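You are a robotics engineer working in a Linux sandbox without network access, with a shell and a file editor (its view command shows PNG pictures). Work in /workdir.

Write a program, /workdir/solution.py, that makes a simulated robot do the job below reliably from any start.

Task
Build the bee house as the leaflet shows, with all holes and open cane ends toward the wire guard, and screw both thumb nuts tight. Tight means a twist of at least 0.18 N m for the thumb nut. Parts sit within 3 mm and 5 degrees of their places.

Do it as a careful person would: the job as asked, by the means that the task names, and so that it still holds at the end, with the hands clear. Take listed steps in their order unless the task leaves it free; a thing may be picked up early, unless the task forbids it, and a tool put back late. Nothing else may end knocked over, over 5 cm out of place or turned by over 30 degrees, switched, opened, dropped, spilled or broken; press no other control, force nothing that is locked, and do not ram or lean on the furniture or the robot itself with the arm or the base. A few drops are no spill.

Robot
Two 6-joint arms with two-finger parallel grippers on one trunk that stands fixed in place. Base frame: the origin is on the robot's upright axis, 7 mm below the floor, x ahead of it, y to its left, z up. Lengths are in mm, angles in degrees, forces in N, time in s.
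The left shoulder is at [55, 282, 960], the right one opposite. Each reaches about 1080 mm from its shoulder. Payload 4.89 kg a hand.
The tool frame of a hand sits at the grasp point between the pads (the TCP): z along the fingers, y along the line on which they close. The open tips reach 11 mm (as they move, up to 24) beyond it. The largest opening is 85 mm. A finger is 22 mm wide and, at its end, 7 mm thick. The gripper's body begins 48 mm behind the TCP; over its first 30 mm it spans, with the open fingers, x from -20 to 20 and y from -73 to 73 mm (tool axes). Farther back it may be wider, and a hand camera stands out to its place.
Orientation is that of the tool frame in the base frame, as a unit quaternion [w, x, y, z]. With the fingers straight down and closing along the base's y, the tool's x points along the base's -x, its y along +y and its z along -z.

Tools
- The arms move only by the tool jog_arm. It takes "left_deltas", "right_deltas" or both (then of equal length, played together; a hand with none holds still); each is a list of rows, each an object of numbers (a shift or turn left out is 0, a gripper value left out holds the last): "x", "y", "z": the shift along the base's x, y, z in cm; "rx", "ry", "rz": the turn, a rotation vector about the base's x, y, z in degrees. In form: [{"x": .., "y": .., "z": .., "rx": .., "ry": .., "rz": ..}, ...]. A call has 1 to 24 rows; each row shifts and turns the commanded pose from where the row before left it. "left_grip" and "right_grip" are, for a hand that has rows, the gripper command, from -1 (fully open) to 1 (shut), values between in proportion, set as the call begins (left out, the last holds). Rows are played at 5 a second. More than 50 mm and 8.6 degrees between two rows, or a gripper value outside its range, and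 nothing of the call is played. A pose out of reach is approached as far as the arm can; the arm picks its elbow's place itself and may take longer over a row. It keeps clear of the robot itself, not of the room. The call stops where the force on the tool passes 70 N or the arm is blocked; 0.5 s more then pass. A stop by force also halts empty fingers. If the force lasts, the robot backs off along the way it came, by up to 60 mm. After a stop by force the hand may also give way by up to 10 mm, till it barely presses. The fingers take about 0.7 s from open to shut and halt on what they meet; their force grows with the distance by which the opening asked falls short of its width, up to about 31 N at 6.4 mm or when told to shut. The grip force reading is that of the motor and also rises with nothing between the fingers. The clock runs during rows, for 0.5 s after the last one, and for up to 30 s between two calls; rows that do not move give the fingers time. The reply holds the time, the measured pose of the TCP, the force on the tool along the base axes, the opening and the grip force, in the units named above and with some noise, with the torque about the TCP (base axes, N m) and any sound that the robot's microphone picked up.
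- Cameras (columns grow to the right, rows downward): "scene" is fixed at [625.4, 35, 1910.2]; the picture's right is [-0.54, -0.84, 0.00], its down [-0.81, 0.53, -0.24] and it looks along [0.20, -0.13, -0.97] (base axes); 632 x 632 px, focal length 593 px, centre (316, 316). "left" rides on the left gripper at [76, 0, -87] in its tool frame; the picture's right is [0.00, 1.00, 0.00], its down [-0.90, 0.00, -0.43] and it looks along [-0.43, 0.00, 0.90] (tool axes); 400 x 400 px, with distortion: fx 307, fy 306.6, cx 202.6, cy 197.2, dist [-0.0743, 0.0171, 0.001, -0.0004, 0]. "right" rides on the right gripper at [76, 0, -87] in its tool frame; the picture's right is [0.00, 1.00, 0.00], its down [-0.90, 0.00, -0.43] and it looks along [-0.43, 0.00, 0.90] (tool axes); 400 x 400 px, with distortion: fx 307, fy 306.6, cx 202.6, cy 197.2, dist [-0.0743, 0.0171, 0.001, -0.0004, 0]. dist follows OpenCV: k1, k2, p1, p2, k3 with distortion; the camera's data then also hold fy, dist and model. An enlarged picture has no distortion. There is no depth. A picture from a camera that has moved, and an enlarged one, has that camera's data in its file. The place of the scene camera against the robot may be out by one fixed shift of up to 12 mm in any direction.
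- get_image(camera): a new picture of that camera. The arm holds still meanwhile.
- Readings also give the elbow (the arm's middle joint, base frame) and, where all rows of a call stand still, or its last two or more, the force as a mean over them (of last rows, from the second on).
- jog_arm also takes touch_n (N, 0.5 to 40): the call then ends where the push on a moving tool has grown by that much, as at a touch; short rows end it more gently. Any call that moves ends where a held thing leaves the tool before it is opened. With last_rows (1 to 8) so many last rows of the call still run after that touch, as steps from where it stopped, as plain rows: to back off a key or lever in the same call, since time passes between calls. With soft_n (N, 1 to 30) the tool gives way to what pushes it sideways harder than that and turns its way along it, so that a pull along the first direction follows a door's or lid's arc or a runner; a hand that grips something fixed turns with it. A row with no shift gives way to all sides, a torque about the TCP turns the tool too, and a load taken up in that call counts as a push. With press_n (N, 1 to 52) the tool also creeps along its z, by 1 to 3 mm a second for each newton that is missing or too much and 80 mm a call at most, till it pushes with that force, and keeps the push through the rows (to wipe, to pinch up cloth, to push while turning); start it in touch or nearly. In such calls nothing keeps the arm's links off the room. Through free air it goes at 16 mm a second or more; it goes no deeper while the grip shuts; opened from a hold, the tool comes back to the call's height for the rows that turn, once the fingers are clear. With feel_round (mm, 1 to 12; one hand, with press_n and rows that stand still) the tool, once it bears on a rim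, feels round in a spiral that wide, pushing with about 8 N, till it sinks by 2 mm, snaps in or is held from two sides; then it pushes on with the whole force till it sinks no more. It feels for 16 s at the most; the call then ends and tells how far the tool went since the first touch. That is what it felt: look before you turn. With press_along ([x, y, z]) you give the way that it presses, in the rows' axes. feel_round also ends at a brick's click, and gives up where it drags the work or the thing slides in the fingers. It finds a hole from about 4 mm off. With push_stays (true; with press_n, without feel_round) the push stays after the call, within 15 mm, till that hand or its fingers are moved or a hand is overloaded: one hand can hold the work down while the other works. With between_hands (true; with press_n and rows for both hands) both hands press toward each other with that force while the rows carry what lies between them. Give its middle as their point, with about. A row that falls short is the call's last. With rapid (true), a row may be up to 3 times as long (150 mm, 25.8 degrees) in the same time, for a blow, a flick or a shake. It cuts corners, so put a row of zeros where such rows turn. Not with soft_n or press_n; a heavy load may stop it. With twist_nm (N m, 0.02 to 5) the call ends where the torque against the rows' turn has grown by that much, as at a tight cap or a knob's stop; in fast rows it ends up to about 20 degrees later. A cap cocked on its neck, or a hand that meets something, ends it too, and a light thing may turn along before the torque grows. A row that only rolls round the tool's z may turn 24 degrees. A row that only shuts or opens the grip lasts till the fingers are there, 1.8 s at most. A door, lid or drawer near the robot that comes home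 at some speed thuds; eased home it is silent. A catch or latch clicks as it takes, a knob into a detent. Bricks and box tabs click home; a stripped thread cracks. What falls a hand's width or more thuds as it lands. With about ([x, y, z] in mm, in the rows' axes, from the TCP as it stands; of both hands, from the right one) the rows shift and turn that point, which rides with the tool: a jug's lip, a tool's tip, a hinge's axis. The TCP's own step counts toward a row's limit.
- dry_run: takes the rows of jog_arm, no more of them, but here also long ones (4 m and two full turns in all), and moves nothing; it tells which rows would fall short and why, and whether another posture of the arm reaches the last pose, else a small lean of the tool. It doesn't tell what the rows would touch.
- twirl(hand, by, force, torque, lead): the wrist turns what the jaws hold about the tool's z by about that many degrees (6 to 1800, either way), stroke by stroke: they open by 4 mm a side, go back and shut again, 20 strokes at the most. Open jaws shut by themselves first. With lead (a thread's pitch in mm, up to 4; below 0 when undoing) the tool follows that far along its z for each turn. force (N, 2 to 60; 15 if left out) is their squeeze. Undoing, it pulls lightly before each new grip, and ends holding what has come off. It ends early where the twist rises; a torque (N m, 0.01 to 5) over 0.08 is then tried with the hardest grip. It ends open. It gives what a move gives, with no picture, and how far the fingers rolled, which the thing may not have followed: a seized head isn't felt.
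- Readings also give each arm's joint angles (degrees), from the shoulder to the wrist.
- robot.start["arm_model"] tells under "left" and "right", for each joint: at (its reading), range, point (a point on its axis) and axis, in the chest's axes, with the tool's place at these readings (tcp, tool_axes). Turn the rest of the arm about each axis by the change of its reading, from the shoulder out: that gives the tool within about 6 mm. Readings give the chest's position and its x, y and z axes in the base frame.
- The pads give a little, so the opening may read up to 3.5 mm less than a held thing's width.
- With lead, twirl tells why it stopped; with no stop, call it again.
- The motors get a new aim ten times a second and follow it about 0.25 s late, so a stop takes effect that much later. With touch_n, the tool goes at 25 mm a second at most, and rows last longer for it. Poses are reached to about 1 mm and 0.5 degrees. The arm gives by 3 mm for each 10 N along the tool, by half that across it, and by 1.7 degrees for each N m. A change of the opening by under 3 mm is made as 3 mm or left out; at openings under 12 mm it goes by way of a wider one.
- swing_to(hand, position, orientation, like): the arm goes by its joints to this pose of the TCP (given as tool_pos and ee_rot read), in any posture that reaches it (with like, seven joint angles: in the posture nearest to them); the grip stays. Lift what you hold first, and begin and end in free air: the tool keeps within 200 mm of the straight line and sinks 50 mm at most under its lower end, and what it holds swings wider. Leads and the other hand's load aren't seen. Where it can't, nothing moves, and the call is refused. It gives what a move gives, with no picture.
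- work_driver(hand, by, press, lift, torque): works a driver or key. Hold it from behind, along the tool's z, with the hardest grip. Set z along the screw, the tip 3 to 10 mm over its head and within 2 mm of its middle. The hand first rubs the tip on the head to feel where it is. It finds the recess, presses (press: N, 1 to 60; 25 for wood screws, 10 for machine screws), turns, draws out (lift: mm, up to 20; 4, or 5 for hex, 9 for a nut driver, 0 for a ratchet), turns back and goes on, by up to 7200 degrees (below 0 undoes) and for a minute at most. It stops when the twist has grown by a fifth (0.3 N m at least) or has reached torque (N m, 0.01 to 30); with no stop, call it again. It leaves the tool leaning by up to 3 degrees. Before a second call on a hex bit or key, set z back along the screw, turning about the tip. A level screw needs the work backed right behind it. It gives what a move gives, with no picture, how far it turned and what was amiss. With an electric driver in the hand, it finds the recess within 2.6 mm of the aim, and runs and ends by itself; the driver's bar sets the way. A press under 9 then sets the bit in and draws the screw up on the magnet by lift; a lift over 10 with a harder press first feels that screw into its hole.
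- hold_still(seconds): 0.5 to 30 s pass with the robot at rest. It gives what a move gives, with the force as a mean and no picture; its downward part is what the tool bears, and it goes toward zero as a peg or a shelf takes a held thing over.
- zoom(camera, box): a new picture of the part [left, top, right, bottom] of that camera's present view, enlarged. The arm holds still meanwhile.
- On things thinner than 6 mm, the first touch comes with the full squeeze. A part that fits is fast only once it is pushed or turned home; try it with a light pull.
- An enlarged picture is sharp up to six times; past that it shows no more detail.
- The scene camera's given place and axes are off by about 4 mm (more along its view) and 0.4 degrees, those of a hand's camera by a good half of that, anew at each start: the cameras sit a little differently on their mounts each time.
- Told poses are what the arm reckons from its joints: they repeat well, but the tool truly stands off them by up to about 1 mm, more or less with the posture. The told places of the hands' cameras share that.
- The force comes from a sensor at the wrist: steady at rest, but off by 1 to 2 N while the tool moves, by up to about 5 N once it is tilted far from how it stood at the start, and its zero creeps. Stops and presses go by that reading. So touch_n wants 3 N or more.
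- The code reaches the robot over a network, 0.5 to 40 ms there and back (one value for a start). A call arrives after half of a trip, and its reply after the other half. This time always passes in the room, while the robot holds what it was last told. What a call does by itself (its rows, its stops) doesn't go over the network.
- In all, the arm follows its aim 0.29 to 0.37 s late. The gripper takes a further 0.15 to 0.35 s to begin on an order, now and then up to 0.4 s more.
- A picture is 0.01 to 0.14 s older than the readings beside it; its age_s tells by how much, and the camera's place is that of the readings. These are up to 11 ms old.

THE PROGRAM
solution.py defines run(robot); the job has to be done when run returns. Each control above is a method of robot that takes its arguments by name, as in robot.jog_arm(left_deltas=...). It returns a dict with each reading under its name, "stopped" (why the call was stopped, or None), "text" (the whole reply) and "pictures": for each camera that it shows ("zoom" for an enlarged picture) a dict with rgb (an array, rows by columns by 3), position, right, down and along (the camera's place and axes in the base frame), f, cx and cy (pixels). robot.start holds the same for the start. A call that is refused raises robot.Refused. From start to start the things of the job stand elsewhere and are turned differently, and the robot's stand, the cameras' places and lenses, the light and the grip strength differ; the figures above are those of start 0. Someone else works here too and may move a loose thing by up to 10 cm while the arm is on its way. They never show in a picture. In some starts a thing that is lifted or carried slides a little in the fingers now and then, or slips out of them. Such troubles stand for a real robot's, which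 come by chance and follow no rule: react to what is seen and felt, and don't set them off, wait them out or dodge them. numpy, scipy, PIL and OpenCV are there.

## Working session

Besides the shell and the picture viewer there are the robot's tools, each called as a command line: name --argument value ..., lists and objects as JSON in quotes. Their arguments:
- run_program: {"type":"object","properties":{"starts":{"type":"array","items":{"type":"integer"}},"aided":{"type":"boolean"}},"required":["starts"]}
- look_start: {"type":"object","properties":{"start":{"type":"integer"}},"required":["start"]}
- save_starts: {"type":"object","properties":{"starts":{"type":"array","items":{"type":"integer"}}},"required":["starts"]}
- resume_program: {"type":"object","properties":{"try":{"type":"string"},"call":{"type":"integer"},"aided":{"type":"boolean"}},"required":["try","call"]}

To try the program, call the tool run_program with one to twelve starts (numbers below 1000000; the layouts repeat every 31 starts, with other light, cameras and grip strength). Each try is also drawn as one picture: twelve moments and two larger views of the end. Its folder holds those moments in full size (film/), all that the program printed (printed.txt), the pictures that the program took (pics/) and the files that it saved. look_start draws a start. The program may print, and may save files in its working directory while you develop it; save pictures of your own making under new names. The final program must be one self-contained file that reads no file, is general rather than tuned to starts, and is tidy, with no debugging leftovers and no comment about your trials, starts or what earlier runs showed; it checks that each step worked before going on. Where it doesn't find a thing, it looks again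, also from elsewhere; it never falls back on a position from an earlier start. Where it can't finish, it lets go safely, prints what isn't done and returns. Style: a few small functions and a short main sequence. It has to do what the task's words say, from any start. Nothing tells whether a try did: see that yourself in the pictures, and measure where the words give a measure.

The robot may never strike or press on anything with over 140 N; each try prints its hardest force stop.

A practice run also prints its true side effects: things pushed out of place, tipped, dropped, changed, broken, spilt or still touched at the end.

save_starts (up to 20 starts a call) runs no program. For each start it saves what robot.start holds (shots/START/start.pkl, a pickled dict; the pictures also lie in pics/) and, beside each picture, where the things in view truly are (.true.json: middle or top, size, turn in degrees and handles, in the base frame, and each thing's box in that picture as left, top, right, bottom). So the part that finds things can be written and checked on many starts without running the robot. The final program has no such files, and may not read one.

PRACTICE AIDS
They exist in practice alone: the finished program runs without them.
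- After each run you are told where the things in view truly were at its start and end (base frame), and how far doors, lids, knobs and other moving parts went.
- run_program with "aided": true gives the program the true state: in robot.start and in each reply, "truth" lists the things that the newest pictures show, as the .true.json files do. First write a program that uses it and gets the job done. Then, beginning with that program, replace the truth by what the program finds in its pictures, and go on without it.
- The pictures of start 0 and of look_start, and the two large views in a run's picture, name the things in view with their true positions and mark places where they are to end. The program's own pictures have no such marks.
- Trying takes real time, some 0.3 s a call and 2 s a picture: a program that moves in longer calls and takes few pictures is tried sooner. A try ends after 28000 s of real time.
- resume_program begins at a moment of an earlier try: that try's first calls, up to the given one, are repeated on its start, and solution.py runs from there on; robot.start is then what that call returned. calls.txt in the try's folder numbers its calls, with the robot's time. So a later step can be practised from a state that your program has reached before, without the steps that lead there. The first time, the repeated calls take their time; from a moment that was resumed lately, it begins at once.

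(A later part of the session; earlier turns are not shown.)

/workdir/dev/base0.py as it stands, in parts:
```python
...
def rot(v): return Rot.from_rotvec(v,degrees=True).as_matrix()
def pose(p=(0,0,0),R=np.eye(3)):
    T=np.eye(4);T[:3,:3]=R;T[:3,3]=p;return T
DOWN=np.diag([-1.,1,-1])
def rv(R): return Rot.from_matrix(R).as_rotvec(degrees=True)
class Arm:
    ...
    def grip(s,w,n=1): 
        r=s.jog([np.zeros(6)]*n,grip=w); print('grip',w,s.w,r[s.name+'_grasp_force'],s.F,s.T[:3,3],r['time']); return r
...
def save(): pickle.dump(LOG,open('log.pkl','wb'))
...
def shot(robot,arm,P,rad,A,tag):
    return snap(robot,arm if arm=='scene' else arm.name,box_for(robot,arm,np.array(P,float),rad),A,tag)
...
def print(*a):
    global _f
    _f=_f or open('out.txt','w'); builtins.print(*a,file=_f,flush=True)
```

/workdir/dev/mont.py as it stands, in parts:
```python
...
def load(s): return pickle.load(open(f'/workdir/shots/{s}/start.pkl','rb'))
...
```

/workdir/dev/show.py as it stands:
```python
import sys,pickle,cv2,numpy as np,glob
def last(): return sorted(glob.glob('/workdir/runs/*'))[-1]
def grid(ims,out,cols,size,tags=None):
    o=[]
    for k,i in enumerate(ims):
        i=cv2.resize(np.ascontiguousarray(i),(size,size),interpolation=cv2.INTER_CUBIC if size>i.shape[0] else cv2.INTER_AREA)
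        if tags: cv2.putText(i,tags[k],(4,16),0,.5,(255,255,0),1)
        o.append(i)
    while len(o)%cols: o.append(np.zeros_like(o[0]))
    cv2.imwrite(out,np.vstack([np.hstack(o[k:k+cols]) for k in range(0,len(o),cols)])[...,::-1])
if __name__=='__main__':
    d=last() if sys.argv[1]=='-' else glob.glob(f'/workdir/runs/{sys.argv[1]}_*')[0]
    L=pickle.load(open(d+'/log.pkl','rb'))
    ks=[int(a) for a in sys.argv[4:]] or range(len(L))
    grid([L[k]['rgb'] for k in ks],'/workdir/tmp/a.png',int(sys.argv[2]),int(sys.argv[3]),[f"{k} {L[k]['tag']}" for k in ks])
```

```bash
cd /workdir; d=$(ls -d runs/* | tail -1); grep -v snap $d/out.txt | sed -e 's/ go \[[^]]*\]//' -e 's/real [0-9.]* //' -e 's/  */ /g' -e "s/'size[^]]*\],//" | cut -c1-190; python3 dev/show.py - 5 400 0 1 2 3 4 5 6 7 8 15
```

```text
right err [-1. 0. 0.1] [0. 0. 0.] F [ 1. 0.2 -0.1] M [-0.04 0.14 -0.01] w 85.3 0.0 t 2.5 None
hold [-1. -0.3 0.4] [ 1.3 -0.1 0. ]
hold [-1. -0.3 0.4] [ 1.2 0.1 -0.4]
hold [-1. -0.3 0.4] [ 0.9 -0.4 0.1]
right err [ 0.3 0. -0.5] [0. 0. 0.] F [1. 0.1 0.2] M [-0.02 0.16 -0.01] w 85.3 0.1 t 6.4 None
right err [0.3 0. 0.6] [0. 0. 0.] F [0.9 0.2 0.3] M [-0.03 0.13 0. ] w 85.3 0.1 t 7.2 None
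right err [ 0.2 -0.1 -0.5] [0. 0. 0.] F [1.1 0. 0.4] M [-0.01 0.16 -0.01] w 85.3 0.0 t 8.1 None
right err [-0.5 0.4 0.1] [0. 0. 0.] F [ 1.5 -0.6 0.2] M [0.08 0.21 0. ] w 85.3 0.2 t 9.0 None
right err [-0.3 0.2 0. ] [0. 0. 0.] F [ 1.5 -0.6 0.1] M [0.1 0.2 0.01] w 85.3 0.1 t 10.5 None
right err [ 0.7 -0.2 -0.1] [0. 0. 0.] F [ 1.5 -0.7 0. ] M [ 0.1 0.19 -0.01] w 85.3 0.1 t 12.0 None
right err [-0.8 -0.6 0. ] [0. 0. 0.] F [ 1.5 -0.3 -0.4] M [0.04 0.23 0. ] w 85.3 0.0 t 13.5 None
step [ 0. -0.1 -2.1]
step [ 0.1 0.2 -1.9]
step [ 0.1 -0.3 -1.5]
step [-0.1 0. -2.4]
step [ 0. 0.3 -1.9]
step [0.5 0.7 0.2]
step [ 0. 0. -0.1]
step [0. 0. 0.]
step [0. 0. 0.]
step [-0.1 1. -0.2]
right err [-0.5 0.4 0. ] [0.31 0. 0.08] F [ 1.2 -0.2 -0.1] M [0.03 0.19 0.05] w 85.3 0.1 t 24.7 None
hold [-0.4 0.4 -0.2] [1.1 0. 0.8]
hold [-0.4 0.4 -0.2] [ 1. -0.5 0.4]
hold [-0.4 0.4 -0.2] [ 1.3 -0.3 0.4]
right err [-0.4 0.4 -0.2] [ 0.11 -0.05 -0.1 ] F [1. 0. 0.7] M [-0.01 0.18 0.05] w 85.3 0.1 t 28.6 None
right err [ 0.1 -0.6 -0.2] [-0.13 0.23 0. ] F [ 1.4 -0.8 0.5] M [0.08 0.22 0.08] w 85.3 0.0 t 29.5 None
right err [0.6 0.2 0.8] [-0.15 -0.4 -0.03] F [ 1.2 -0.8 0.5] M [0.08 0.19 0.08] w 85.3 0.1 t 30.4 None
right err [-0.1 -0.7 -0.5] [ 0.2 -0.03 0.06] F [ 1.7 -0.8 1.1] M [0.05 0.28 0.09] w 85.3 0.1 t 31.3 None
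right err [-0.3 0.7 -0.4] [-0.28 0.29 -0.01] F [ 1.3 -1.5 0.8] M [0.17 0.19 0.11] w 85.3 0.0 t 32.8 None
right err [0.8 0. 0.9] [ 0.1 -0.07 0.04] F [ 1.1 -0.4 0.3] M [0.02 0.17 0.06] w 85.3 0.0 t 34.3 None
right err [-0.7 -0.3 -0.4] [ 0.1 -0.07 0.04] F [ 1. -0.6 0.6] M [0.05 0.16 0.07] w 85.3 0.1 t 35.8 None
step [ 0. 0.3 -1.9]
step [-0.1 -0.4 -2.1]
step [ 0. 0. -2.]
step [-0.2 0.3 -1.9]
step [ 0.1 0. -2.1]
step [0. 0. 0.]
step [0.7 0.9 0.2]
step [-0.1 0. -0.1]
step [0.1 0. 0. ]
step [-0.9 0.4 -0.1]
right err [ 0.84 0.06 -0.2 ] [0.13 0.22 0.18] F [1.5 0.2 0.3] M [-0.03 0.23 -0.03] w 70.5 0.1 t 46.9 None
right err [0.24 0.26 0.1 ] [-0.13 -0.22 -0.04] F [ 1.4 0. -0.3] M [-0.01 0.2 0.01] w 69.9 0.1 t 48.2 None
right err [-0.36 -0.04 0.1 ] [ 0.13 0.22 -0.04] F [ 0.6 -0.1 0. ] M [0. 0.09 0. ] w 70.5 0.1 t 49.9 None
grip 0 51.9 30.4 [0.7 0.1 0.3] [ 726.6 -414.7 775.4] 51.8
right err [ 0. -0.1 0.2] [0. 0. 0.] F [ 0.5 -0.6 -1. ] M [ 0.09 0.07 -0.01] w 51.9 30.5 t 53.7 None
WEIGHT block [-0.1 -0.5 -1. ]
[{'name': 'drilled block', 'centre': [727.0, -415.0, 795.0],  'yaw': -97.0, 'tilt': 0, 'foot_top_z': [778.0, 812.0]}]
right err [-0.06 0.86 -0.3 ] [-0.13 -0.22 -0.04] F [ 1.5 -0.5 -0.1] M [0.07 0.2 0.01] w 51.9 30.4 t 54.6 None
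right err [0.04 0.06 3.2 ] [ 0.24 0.1 -0.04] F [1. 1.1 0.7] M [-0.15 0.12 0. ] w 51.9 30.5 t 56.7 stopped in row 6 (right hand): the force on the tool changed by as much as was asked; the co
grip 70 69.9 0.1 [1.1 1. 0.3] [ 727.1 -414.6 775.4] 58.4
right err [-0.26 -0.04 -0.3 ] [-0.35 -0.09 -0.04] F [1.5 0.2 0.1] M [-0.04 0.22 -0.01] w 69.9 0.0 t 59.9 None
right err [ 0.43 0.15 -0.7 ] [-0. 0.11 0.14] F [0.6 0.7 0. ] M [-0.1 0.08 0. ] w 49.9 0.1 t 62.0 None
right err [ 0.53 -0.85 0.8 ] [-0. 0.11 0.02] F [1. 0.4 0.3] M [-0.06 0.14 0.02] w 49.9 0.0 t 63.3 None
right err [0.03 0.45 0.2 ] [-0. 0.11 0.02] F [0.6 0.2 0. ] M [-0.03 0.09 0.02] w 49.9 0.1 t 64.8 None
grip 0 29.9 30.5 [0.1 0.7 0.1] [ 931.2 -427.1 799.5] 67.0
right err [-0.2 0.2 -0.2] [0. 0. 0.] F [ 2.4 0.8 -3. ] M [-0.12 0.34 -0.02] w 29.9 30.9 t 68.9 None
WEIGHT roof [ 1.8 0.6 -3. ]
[]
right err [-0.37 -0.45 -0.1 ] [ 0.13 -0.45 0.02] F [ 1.1 0.4 -3. ] M [-0.06 0.12 0.02] w 29.9 30.6 t 69.8 None
right err [0.33 0.25 2.9 ] [-0. 0.11 0.02] F [ 1.2 -0.1 -2. ] M [ 0.06 0.07 -0.01] w 29.9 30.9 t 72.0 stopped in row 6 (right hand): the force on the tool changed by as much as was asked; th
grip 50 49.6 0.0 [1.1 0.1 0.3] [ 931.6 -427.3 799.2] 73.3
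right err [ 0.23 -0.35 -0.1 ] [-0. 0.11 0.02] F [ 1.3 0.1 -0.1] M [-0.04 0.2 0. ] w 49.6 0.2 t 74.8 None
left err [-0.12 -0.33 0.5 ] [-0.04 0.09 0.01] F [-2.3 1. 0.8] M [-0.15 -0.2 -0.07] w 40.3 0.1 t 76.5 None
left err [-0.02 -0.03 -0.1 ] [-0.14 -0.16 -0.02] F [-1.7 1.3 0.5] M [-0.19 -0.14 -0.08] w 40.3 0.1 t 77.7 None
left err [ 0.08 -0.13 0.1 ] [-0.14 -0.16 -0.02] F [-1.5 1.3 0.5] M [-0.19 -0.1 -0.1 ] w 40.3 0.0 t 79.2 None
grip 0 22.0 30.6 [-1.1 0.9 0.7] [837.3 211.3 789.4] 80.8
left err [-0.2 0.2 -0.4] [ 0.12 -0.22 0.03] F [-1.6 0.6 -1.5] M [ 0.01 -0.14 -0.05] w 22.0 30.5 t 82.6 None
WEIGHT green [-0.1 -0.7 -2. ]
[{'name': 'nest tray', 'centre': [867.0, 122.0, 799.0],  'yaw': -86.0, 'tilt': 0, 'foot_top_z': [777.0, 821.0]}]
left err [-0.02 0.17 0.3 ] [-0.25 -0.06 -0.05] F [-1.7 1. -1.1] M [-0.01 -0.11 -0.05] w 22.0 30.5 t 83.5 None
left err [0.58 0.27 3.1 ] [-0.04 0.09 0.01] F [-1.3 0.7 1.2] M [ 0.01 -0.06 -0.05] w 22.0 30.9 t 85.6 stopped in row 6 (left hand): the force on the tool changed by as much as was asked; the
grip 40 39.7 0.1 [-1.6 0.9 1.2] [837.8 211.7 789.4] 86.9
left err [-0.12 -0.53 -0.4 ] [-0.04 0.09 0.01] F [-1.4 0.5 -0.1] M [-0.09 -0.13 -0.03] w 39.7 0.1 t 88.4 None
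left err [-0.49 0.34 0. ] [ 0.1 -0.45 0.18] F [-1.1 0.4 0.4] M [-0.06 -0.09 -0.04] w 39.7 0.1 t 89.9 None
left err [ 0.81 -0.06 -0.1 ] [ 0.05 0.27 -0.3 ] F [-1.5 0.9 0.8] M [-0.15 -0.13 -0.06] w 39.7 0.0 t 91.2 None
left err [0.21 0.44 0. ] [0.06 0.38 0.17] F [-1.1 1.1 -0.4] M [-0.19 -0.14 -0.05] w 39.7 0.1 t 92.7 None
grip 0 22.0 30.9 [-1.3 1. 0.1] [713.7 190.8 782.2] 94.6
left err [-0.6 -0.5 0. ] [ 0.02 -0.47 0. ] F [-1.6 0.5 -1.1] M [ 0. -0.16 -0.04] w 22.0 30.9 t 96.5 None
WEIGHT blue [-0.5 -0.6 -0.7]
[{'name': 'nest tray', 'centre': [734.0, 101.0, 790.0],  'yaw': -84.0, 'tilt': 0, 'foot_top_z': [777.0, 803.0]}]
left err [-0.29 -0.16 0.1 ] [ 0.08 -0.09 0.17] F [-1.6 0.5 -1. ] M [-0.01 -0.14 -0.04] w 22.0 31.0 t 97.4 None
left err [0.01 0.24 2.8 ] [-0.09 0.26 -0.21] F [-1.3 0.4 0.8] M [-0.04 -0.11 -0.05] w 22.0 30.9 t 99.5 stopped in row 6 (left hand): the force on the tool changed by as much as was asked; th
grip 40 39.7 0.0 [-1.5 0.5 0.9] [713.6 190.7 782.1] 101.0
left err [-0.39 -0.36 -0.3 ] [-0.18 0.12 0.24] F [-1.6 0.2 -0.1] M [-0.05 -0.2 -0.04] w 39.7 0.0 t 102.5 None
left err [0.9 0. 0.5] [ 0. -0.69 -0.23] F [-1.2 -0.6 -0.2] M [ 0.08 -0.16 0. ] w 39.7 0.1 t 105.0 None
left err [-0.1 -0.3 -0.2] [0.23 0.23 0.34] F [-0.8 -0.3 0.3] M [ 0.05 -0.1 0. ] w 39.7 0.1 t 106.5 None
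right err [0.38 0.26 0.6 ] [-0.16 -0. 0.1 ] F [ 0.9 0.2 -0.4] M [-0.01 0.12 0. ] w 14.8 0.1 t 109.4 None
right err [ 0.08 -0.64 -0.2 ] [0. 0. 0.01] F [1.1 0.1 0.1] M [-0.03 0.17 0.01] w 14.8 0.1 t 111.1 None
right err [-0.52 -0.14 0.2 ] [-0.16 -0. 0.01] F [ 0.4 0.1 -0.3] M [-0.02 0.05 0.02] w 14.8 0.0 t 112.0 None
right err [ 0.28 -0.04 3.9 ] [-0.16 -0. 0.01] F [0.6 0.2 0.4] M [-0.06 0.14 0.01] w 14.8 0.0 t 113.8 stopped in row 5 (right hand): the force on the tool changed by as much as was asked; the
grip 0 11.9 30.8 [0.7 0.2 0.3] [ 843.5 -150.4 790.2] 115.1
[-10, 0, 0, 0, 0, 0] [ 3.3 -0.9 0.7] [-0.01 0.04 0.01] 11.9 [{'name': 'bee house floor', 'centre': [903.0, -149.0, 836.0],  'yaw': 90.0, 'tilt': 0, 'foot_top_z': [747.0, 925.0]}]
[-10, 0, 0, 0, 0, 0] [ 4.5 0.6 -0.5] [-0.08 0.28 0.01] 11.9 [{'name': 'bee house floor', 'centre': [893.0, -150.0, 836.0],  'yaw': 90.0, 'tilt': 0, 'foot_top_z': [747.0, 925.0]}]
[0, -20, 0, 0, 0, 0] [0.6 3.3 0.8] [-0.05 0.14 0.17] 11.9 [{'name': 'bee house floor', 'centre': [891.0, -168.0, 836.0],  'yaw': 91.0, 'tilt': 0, 'foot_top_z': [747.0, 925.0]}]
[0, -20, 0, 0, 0, 0] [0.2 3.4 0.2] [-0.11 0.15 0.2 ] 11.9 [{'name': 'bee house floor', 'centre': [892.0, -188.0, 836.0],  'yaw': 91.0, 'tilt': 0, 'foot_top_z': [747.0, 925.0]}]
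[0, -20, 0, 0, 0, 0] [0.5 3.8 0.6] [-0.1 0.08 0.17] 11.9 [{'name': 'bee house floor', 'centre': [892.0, -207.0, 836.0],  'yaw': 91.0, 'tilt': 0, 'foot_top_z': [747.0, 925.0]}]
[0, 0, 0, 0, 0, 6] [ 1.4 -0.4 -0.1] [-0.01 0.05 -0.38] 11.9 [{'name': 'bee house floor', 'centre': [891.0, -203.0, 836.0],  'yaw': 95.0, 'tilt': 0, 'foot_top_z': [747.0, 925.0]}]
grip 15 14.8 0.0 [ 0.8 0.6 -0.3] [ 822.9 -210.8 790.3] 126.9
right err [0.2 0.6 0.1] [0. 0. 0.] F [ 1.2 -0.3 -0.1] M [ 0.02 0.18 -0.02] w 14.8 0.1 t 128.6 None
right err [-0.3 0.5 -0.1] [-0.11 -0.34 0.34] F [1.2 0.3 0.2] M [-0.05 0.2 0. ] w 14.8 0.0 t 132.1 None
```

View /workdir/tmp/a.png

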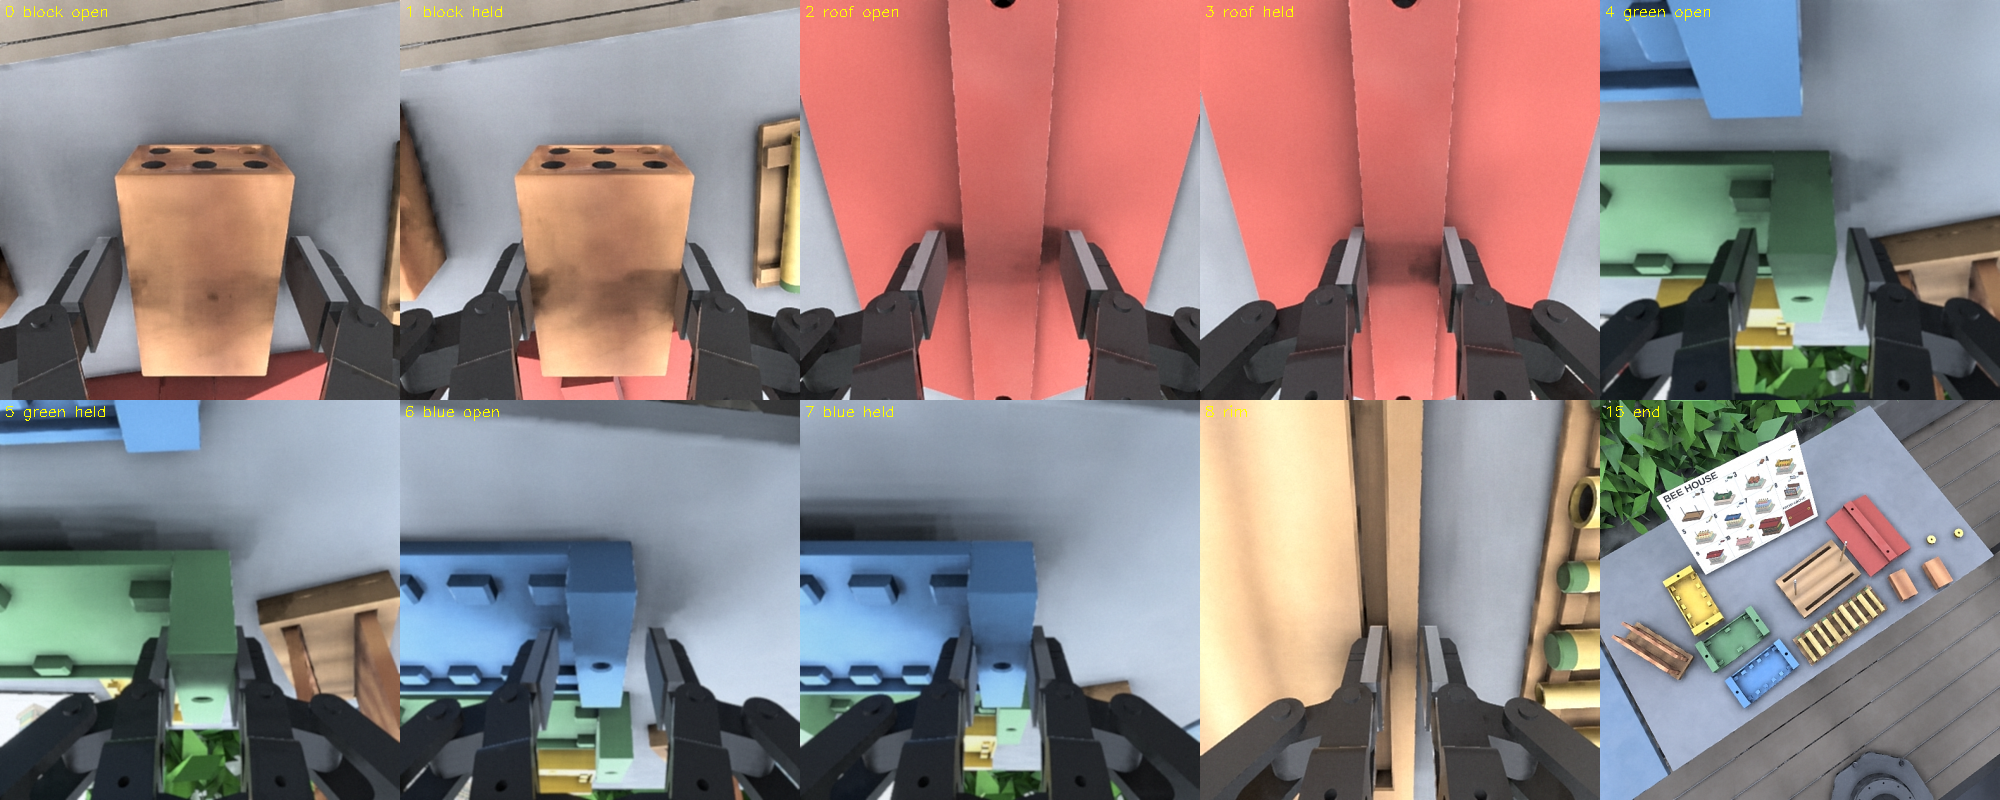

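```bash
cd /workdir; grep -m1 -o 'stopped in.*' runs/007_start0/out.txt; cat dev/base0.py - > solution.py <<'E'
Z=lambda a:rot([0,0,a]); Y=lambda a:rot([0,-a,0])
def run(robot):
    L,R=Arm(robot,'left'),Arm(robot,'right'); A=(L,R)
    rng=np.random.default_rng(0); D=[]
    def jog(rows,tag=None,**k):
        for r in rows: R.cmd=pose(R.cmd[:3,3]+r[:3],rot(r[3:])@R.cmd[:3,:3])
        R.jog(rows,**k)
        if tag:
            e=np.r_[R.T[:3,3]-R.cmd[:3,3],rv(R.T[:3,:3]@R.cmd[:3,:3].T)]; D.append((tag,e,np.sum(rows,0),R.q))
    def go(T,tag):
        d=np.r_[T[:3,3]-R.cmd[:3,3],rv(T[:3,:3]@R.cmd[:3,:3].T)]; jog([d/12]*12,tag)
    o=np.zeros(6)
    for T in (pose([800,-150,960],Z(10)@Y(25)@DOWN),):
        go(T,'go')
        for ax,s in ((1,.2),(0,.2),(5,.08)):
            for sg in (1,-1):
                for i in range(9): d=o.copy(); d[ax]=s*sg; jog([d],f'creep{ax}{sg}')
        for i in range(8):
            d=rng.normal(size=6)*[10,10,10,3,3,3]
            jog([d/2]*2); jog([-d/2]*2,'fast')
            jog([o]*6,'wait')
            jog([np.array([0,0,2,0,0,0])]*2+[np.array([0,0,-1,0,0,0])]*4,'bob')
            jog([d/2]*2); jog([-d*k for k in(.5,.25,.125,.0625,.03125,.03125)],'eased')
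            v=np.array([1,1,1,.3,.3,.3])
            jog(list(np.diff([v*k for k in(0,2,-1.6,1.3,-1,.8,-.6,.4,-.2,0)],axis=0)),'dither')
    pickle.dump(D,open('d.pkl','wb'))
E

```

```text
stopped in row 6 (right hand): the force on the tool changed by as much as was asked; the commanded pose now lies on the row's line, as far along as the tool got
```

run_program --starts '[0]' --aided true

```text
start 0: the program ran to its end; ended at 143 s after 111 calls; force stops 0; side effects: none; picture: runs/008_start0/film.png
truly, at the start (base frame, mm): bee house floor middle [912.0, -150.0, 836.0], turned 90.0 degrees; nest tray middle [867.0, 122.0, 769.0], turned -86.0 degrees; drilled block middle [727.0, -415.0, 764.0], turned -97.0 degrees; drilled block middle [700.0, -532.0, 764.0], turned -97.0 degrees; nest tray middle [1042.0, 167.0, 762.0], turned 1.0 degrees; thick bamboo cane middle [725.0, -81.0, 762.0], turned -86.0 degrees; thick bamboo cane middle [729.0, -147.0, 762.0], turned -86.0 degrees; thick bamboo cane middle [733.0, -213.0, 762.0], turned 94.0 degrees; thick bamboo cane middle [737.0, -282.0, 762.0], turned -86.0 degrees; nest tray middle [735.0, 101.0, 760.0], turned -84.0 degrees; thin bamboo cane middle [723.0, -51.0, 760.0], turned -86.0 degrees; thin bamboo cane middle [727.0, -117.0, 760.0], turned 94.0 degrees; thin bamboo cane middle [731.0, -183.0, 760.0], turned -86.0 degrees; thin bamboo cane middle [735.0, -249.0, 760.0], turned -86.0 degrees; thin bamboo cane middle [739.0, -315.0, 760.0], turned -86.0 degrees; back panel middle [953.0, 354.0, 809.0], turned 27.0 degrees
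truly, at the end (base frame, mm): bee house floor middle [912.0, -150.0, 836.0], turned 90.0 degrees; nest tray middle [867.0, 122.0, 769.0], turned -86.0 degrees; drilled block middle [727.0, -415.0, 764.0], turned -97.0 degrees; drilled block middle [700.0, -532.0, 764.0], turned -97.0 degrees; nest tray middle [1042.0, 167.0, 762.0], turned 1.0 degrees; thick bamboo cane middle [725.0, -81.0, 762.0], turned -86.0 degrees; thick bamboo cane middle [729.0, -147.0, 762.0], turned -86.0 degrees; thick bamboo cane middle [733.0, -213.0, 762.0], turned 94.0 degrees; nest tray middle [735.0, 101.0, 760.0], turned -84.0 degrees; thin bamboo cane middle [723.0, -51.0, 760.0], turned -86.0 degrees; thin bamboo cane middle [727.0, -117.0, 760.0], turned 94.0 degrees; thin bamboo cane middle [731.0, -183.0, 760.0], turned -86.0 degrees; thin bamboo cane middle [735.0, -249.0, 760.0], turned -86.0 degrees; back panel middle [953.0, 354.0, 809.0], turned 27.0 degrees; wire guard middle [973.0, 315.0, 809.0], turned 27.0 degrees; bee house roof middle [931.0, -427.0, 768.0], turned -176.0 degrees
```

```bash
cd /workdir; d=$(ls -d runs/* | tail -1); python3 -c "
import pickle,numpy as np
np.set_printoptions(suppress=True,precision=2,linewidth=170)
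D=pickle.load(open('$d/d.pkl','rb'))
for t in dict.fromkeys(d[0] for d in D):
    E=np.array([d[1] for d in D if d[0]==t])
    if t[:5]=='creep': print(t,E[:,int(t[5])],'sd',E.std(0))
    else: print(t,'mean',E.mean(0),'sd',E.std(0))
for d in D[-20:]: print(d[0],d[1],d[2] if d[0]=='fast' else '')
"
```

```text
go mean [ 0.1  -0.2  -0.1  -0.09 -0.04 -0.04] sd [0. 0. 0. 0. 0. 0.]
creep11 [-0.5 -0.  -0.2 -0.4 -0.6 -0.8 -0.2  0.3  0. ] sd [0.22 0.32 0.07 0.   0.   0.  ]
creep1-1 [ 0.2  0.4 -0.2  0.  -0.2 -0.   0.2  0.4 -0.3] sd [0.37 0.25 0.08 0.   0.   0.  ]
creep01 [-0.4 -0.6 -0.   0.4  0.2 -0.  -0.2 -0.4 -0.6] sd [0.33 0.13 0.12 0.   0.   0.  ]
creep0-1 [-0.4 -0.2 -0.   0.2  0.4  0.6  0.8  0.4  0.1] sd [0.36 0.21 0.13 0.   0.   0.  ]
creep51 [-0.08 -0.16 -0.24  0.15  0.07 -0.01 -0.09 -0.17 -0.25] sd [0.   0.05 0.03 0.   0.05 0.13]
creep5-1 [-0.17 -0.09 -0.01  0.07  0.15  0.23 -0.16 -0.08 -0.  ] sd [0.   0.   0.04 0.01 0.   0.13]
fast mean [-0.09 -0.3   0.35  0.04 -0.01 -0.03] sd [0.2  0.21 0.37 0.06 0.1  0.1 ]
wait mean [ 0.03 -0.31  0.4   0.03  0.02  0.01] sd [0.24 0.23 0.32 0.06 0.1  0.1 ]
bob mean [ 0.09 -0.3   0.23  0.03  0.02  0.01] sd [0.24 0.19 0.3  0.06 0.1  0.1 ]
eased mean [ 0.11  0.07  0.33 -0.06 -0.16  0.09] sd [0.28 0.23 0.32 0.16 0.13 0.18]
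dither mean [ 0.05 -0.31  0.15 -0.   -0.09 -0.01] sd [0.24 0.2  0.23 0.1  0.06 0.1 ]
fast [ 0.2  -0.5   0.3   0.04 -0.03 -0.12] [-9.03 -0.94  7.43  2.77  1.37 -0.66]
wait [ 0.2  -0.4   0.4   0.04 -0.03 -0.12] 
bob [ 0.3  -0.4   0.    0.04 -0.03 -0.12] 
eased [ 0.6   0.1   0.8  -0.14 -0.07  0.2 ] 
dither [ 0.   -0.5   0.3   0.11 -0.05  0.13] 
fast [ 0.   -0.    0.9   0.1   0.09  0.13] [10.1   2.09  1.59 -1.62 -0.64 -1.07]
wait [-0.1  -0.1   0.8   0.1   0.09  0.13] 
bob [ 0.   -0.1   0.4   0.1   0.09  0.13] 
eased [-0.1   0.4   0.1   0.08 -0.28  0.35] 
dither [ 0.   -0.6  -0.1   0.14 -0.16  0.02] 
fast [ 0.2  -0.2   0.1   0.13 -0.05  0.02] [ 6.54  1.3  -7.84 -4.48  3.78 -4.54]
wait [ 0.2  -0.3   0.2   0.11 -0.05  0.13] 
bob [ 0.3  -0.3  -0.1   0.11 -0.05  0.13] 
eased [-0.3   0.4   0.7  -0.3  -0.2  -0.08] 
dither [-0.3  -0.1   0.5  -0.08 -0.18 -0.03] 
fast [-0.1  -0.4   0.3   0.02 -0.03 -0.01] [-13.46  -7.81  -2.64   0.94  -4.37  -5.88]
wait [-0.1  -0.4   0.2   0.01  0.08 -0.01] 
bob [ 0.   -0.5   0.1   0.01  0.08 -0.01] 
eased [ 0.5  -0.3  -0.1   0.1   0.09  0.13] 
dither [ 0.4  -0.   -0.2   0.02 -0.03 -0.01] 
```

```bash
cd /workdir; cat dev/base0.py - > solution.py <<'E'
Z=lambda a:rot([0,0,a]); Y=lambda a:rot([0,-a,0])
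TZ=747.3
def run(robot):
    L,R=Arm(robot,'left'),Arm(robot,'right'); A=(L,R)
    R.go(pose([700,-60,1000],Z(90)@DOWN),grip=20)
    L.go(pose([700,120,1090],Z(-90)@Y(64.5)@DOWN))
    shot(robot,L,[700,-60,1010],45,A,'back'); shot(robot,L,[700,-60,1055],90,A,'back')
    R.go(pose([700,-60,1000],DOWN))
    shot(robot,L,[700,-60,1010],45,A,'side'); shot(robot,L,[685,-60,1060],95,A,'side')
    R.go(pose([700,-560,930],DOWN))
    for w in (20,45):
        R.grip(w); shot(robot,R,R.T[:3,3]+[0,0,-8],w/2+22,A,'own')
    R.grip(20)
    L.go(pose([500,400,1000],DOWN))
    for yaw,depths in ((90,(3,5,7,10,14,19,25,32,40,48,60,75,90)),(0,(1,3,6,15,30,40,48,60,80,100))):
        R.go(pose([560,-420,800],Z(yaw)@DOWN)); x=605
        for d in depths:
            R.go(pose([x,-420,R.T[2,3]],Z(yaw)@DOWN)); R.go(pose([x,-420,TZ+24.3-d],Z(yaw)@DOWN))
            r=R.jog([[1.5,0,0,0,0,0]]*24,touch_n=4); print('PROBE',yaw,d,'depth %.1f x %.1f'%(TZ+24.3-R.T[2,3],R.T[0,3]),R.F[0],bool(r['stopped']))
            x=R.T[0,3]-(16 if d<80 else 50)
    R.go(pose([500,-420,R.T[2,3]],DOWN))
    save()
E

```

```text
(no output)
```

run_program --starts '[0]' --aided true

```text
start 0: the program ran to its end; ended at 142 s after 86 calls; force stops 0; side effects: none; picture: runs/009_start0/film.png
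truly, at the start (base frame, mm): bee house floor middle [912.0, -150.0, 836.0], turned 90.0 degrees; nest tray middle [867.0, 122.0, 769.0], turned -86.0 degrees; drilled block middle [727.0, -415.0, 764.0], turned -97.0 degrees; drilled block middle [700.0, -532.0, 764.0], turned -97.0 degrees; nest tray middle [1042.0, 167.0, 762.0], turned 1.0 degrees; thick bamboo cane middle [725.0, -81.0, 762.0], turned -86.0 degrees; thick bamboo cane middle [729.0, -147.0, 762.0], turned -86.0 degrees; thick bamboo cane middle [733.0, -213.0, 762.0], turned 94.0 degrees; thick bamboo cane middle [737.0, -282.0, 762.0], turned -86.0 degrees; nest tray middle [735.0, 101.0, 760.0], turned -84.0 degrees; thin bamboo cane middle [723.0, -51.0, 760.0], turned -86.0 degrees; thin bamboo cane middle [727.0, -117.0, 760.0], turned 94.0 degrees; thin bamboo cane middle [731.0, -183.0, 760.0], turned -86.0 degrees; thin bamboo cane middle [735.0, -249.0, 760.0], turned -86.0 degrees; thin bamboo cane middle [739.0, -315.0, 760.0], turned -86.0 degrees; back panel middle [953.0, 354.0, 809.0], turned 27.0 degrees
truly, at the end (base frame, mm): bee house floor middle [912.0, -150.0, 836.0], turned 90.0 degrees; nest tray middle [867.0, 122.0, 769.0], turned -86.0 degrees; drilled block middle [728.0, -414.0, 764.0], turned -97.0 degrees; drilled block middle [700.0, -532.0, 764.0], turned -97.0 degrees; nest tray middle [1042.0, 167.0, 762.0], turned 1.0 degrees; thick bamboo cane middle [725.0, -81.0, 762.0], turned -86.0 degrees; thick bamboo cane middle [729.0, -147.0, 762.0], turned -86.0 degrees; thick bamboo cane middle [733.0, -213.0, 762.0], turned 94.0 degrees; thick bamboo cane middle [737.0, -282.0, 762.0], turned -86.0 degrees; nest tray middle [735.0, 101.0, 760.0], turned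 -84.0 degrees; thin bamboo cane middle [723.0, -51.0, 760.0], turned -86.0 degrees; thin bamboo cane middle [727.0, -117.0, 760.0], turned 94.0 degrees; thin bamboo cane middle [731.0, -183.0, 760.0], turned -86.0 degrees; thin bamboo cane middle [735.0, -249.0, 760.0], turned -86.0 degrees; thin bamboo cane middle [739.0, -315.0, 760.0], turned -86.0 degrees; back panel middle [953.0, 354.0, 809.0], turned 27.0 degrees
```

```bash
cd /workdir; d=$(ls -d runs/* | tail -1); grep PROBE $d/out.txt; cat > tmp/g.py <<E
import pickle,numpy as np,cv2,sys
sys.path.insert(0,'dev'); from show import grid; from base0 import *
L=pickle.load(open('$d/log.pkl','rb')); X=pickle.load(open('tmp/dims.pkl','rb')); ims=[]
for p in L:
    m=np.array([X[p['cam'],i] for i in range(6)]); C=pose(p['position'],np.c_[p['right'],p['down'],p['along']])@pose(m[:3],rot(m[3:]))
    M=np.linalg.inv(C)@p['arms']['right'][0]; im=cv2.resize(((p['rgb']/255.)**.55*255).astype('u1'),(660,660),interpolation=cv2.INTER_CUBIC); o=im.copy()
    def pj(P): q=M[:3,:3]@P+M[:3,3]; return tuple(((q[:2]/q[2]*p['f']+[p['cx'],p['cy']])*1.65).astype(int))
    if p['tag']!='own':
        P=(lambda a,z:[-7,a,z]) if p['tag']=='back' else (lambda a,z:[a,0,z])
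        for a in range(-100,101,10): cv2.line(im,pj(P(a,30)),pj(P(a,-150)),(255,255,0) if a%50 else (255,0,0),1)
        for z in range(-150,31,10): cv2.line(im,pj(P(-100,z)),pj(P(100,z)),(255,255,0) if z%50 else (255,0,0),1)
    else:
        h=p['arms']['right'][1]/2; t=-33+np.sqrt(57.49**2-(h-5.7)**2)
        for s in(-1,1):
            for y in (h,h+7.5): cv2.polylines(im,[np.array([pj([x,s*y,z]) for x,z in((11,t),(-11,t),(-11,t-37.5),(11,t-37.5))])],True,(255,0,0),1)
    ims.append(cv2.addWeighted(im,.45,o,.55,0))
grid(ims,'tmp/a.png',3,660)
E
python3 tmp/g.py
```

```text
PROBE 90 3 depth 3.5 x 633.3 -0.9 True
PROBE 90 5 depth 5.4 x 630.8 -0.9 True
PROBE 90 7 depth 6.8 x 626.6 -1.3 True
PROBE 90 10 depth 10.3 x 622.4 -1.4 True
PROBE 90 14 depth 13.7 x 621.5 -1.4 True
PROBE 90 19 depth 19.0 x 621.5 -0.6 True
PROBE 90 25 depth 25.5 x 621.5 -0.7 True
PROBE 90 32 depth 31.3 x 621.2 -0.6 True
PROBE 90 40 depth 39.3 x 617.4 0.5 True
PROBE 90 48 depth 47.7 x 604.2 -0.6 True
PROBE 90 60 depth 60.5 x 596.9 0.3 True
PROBE 90 75 depth 75.2 x 588.3 0.6 True
PROBE 90 90 depth 89.4 x 581.7 0.7 True
PROBE 0 1 depth 1.2 x 633.8 0.3 True
PROBE 0 3 depth 2.8 x 633.7 0.3 True
PROBE 0 6 depth 6.0 x 634.0 0.4 True
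PROBE 0 15 depth 14.9 x 633.8 -0.9 True
PROBE 0 30 depth 30.0 x 633.7 0.4 True
PROBE 0 40 depth 39.5 x 632.2 0.8 True
PROBE 0 48 depth 47.6 x 630.4 1.0 True
PROBE 0 60 depth 60.4 x 628.9 1.4 True
PROBE 0 80 depth 80.2 x 626.9 0.3 True
PROBE 0 100 depth 99.9 x 612.7 0.6 False
```

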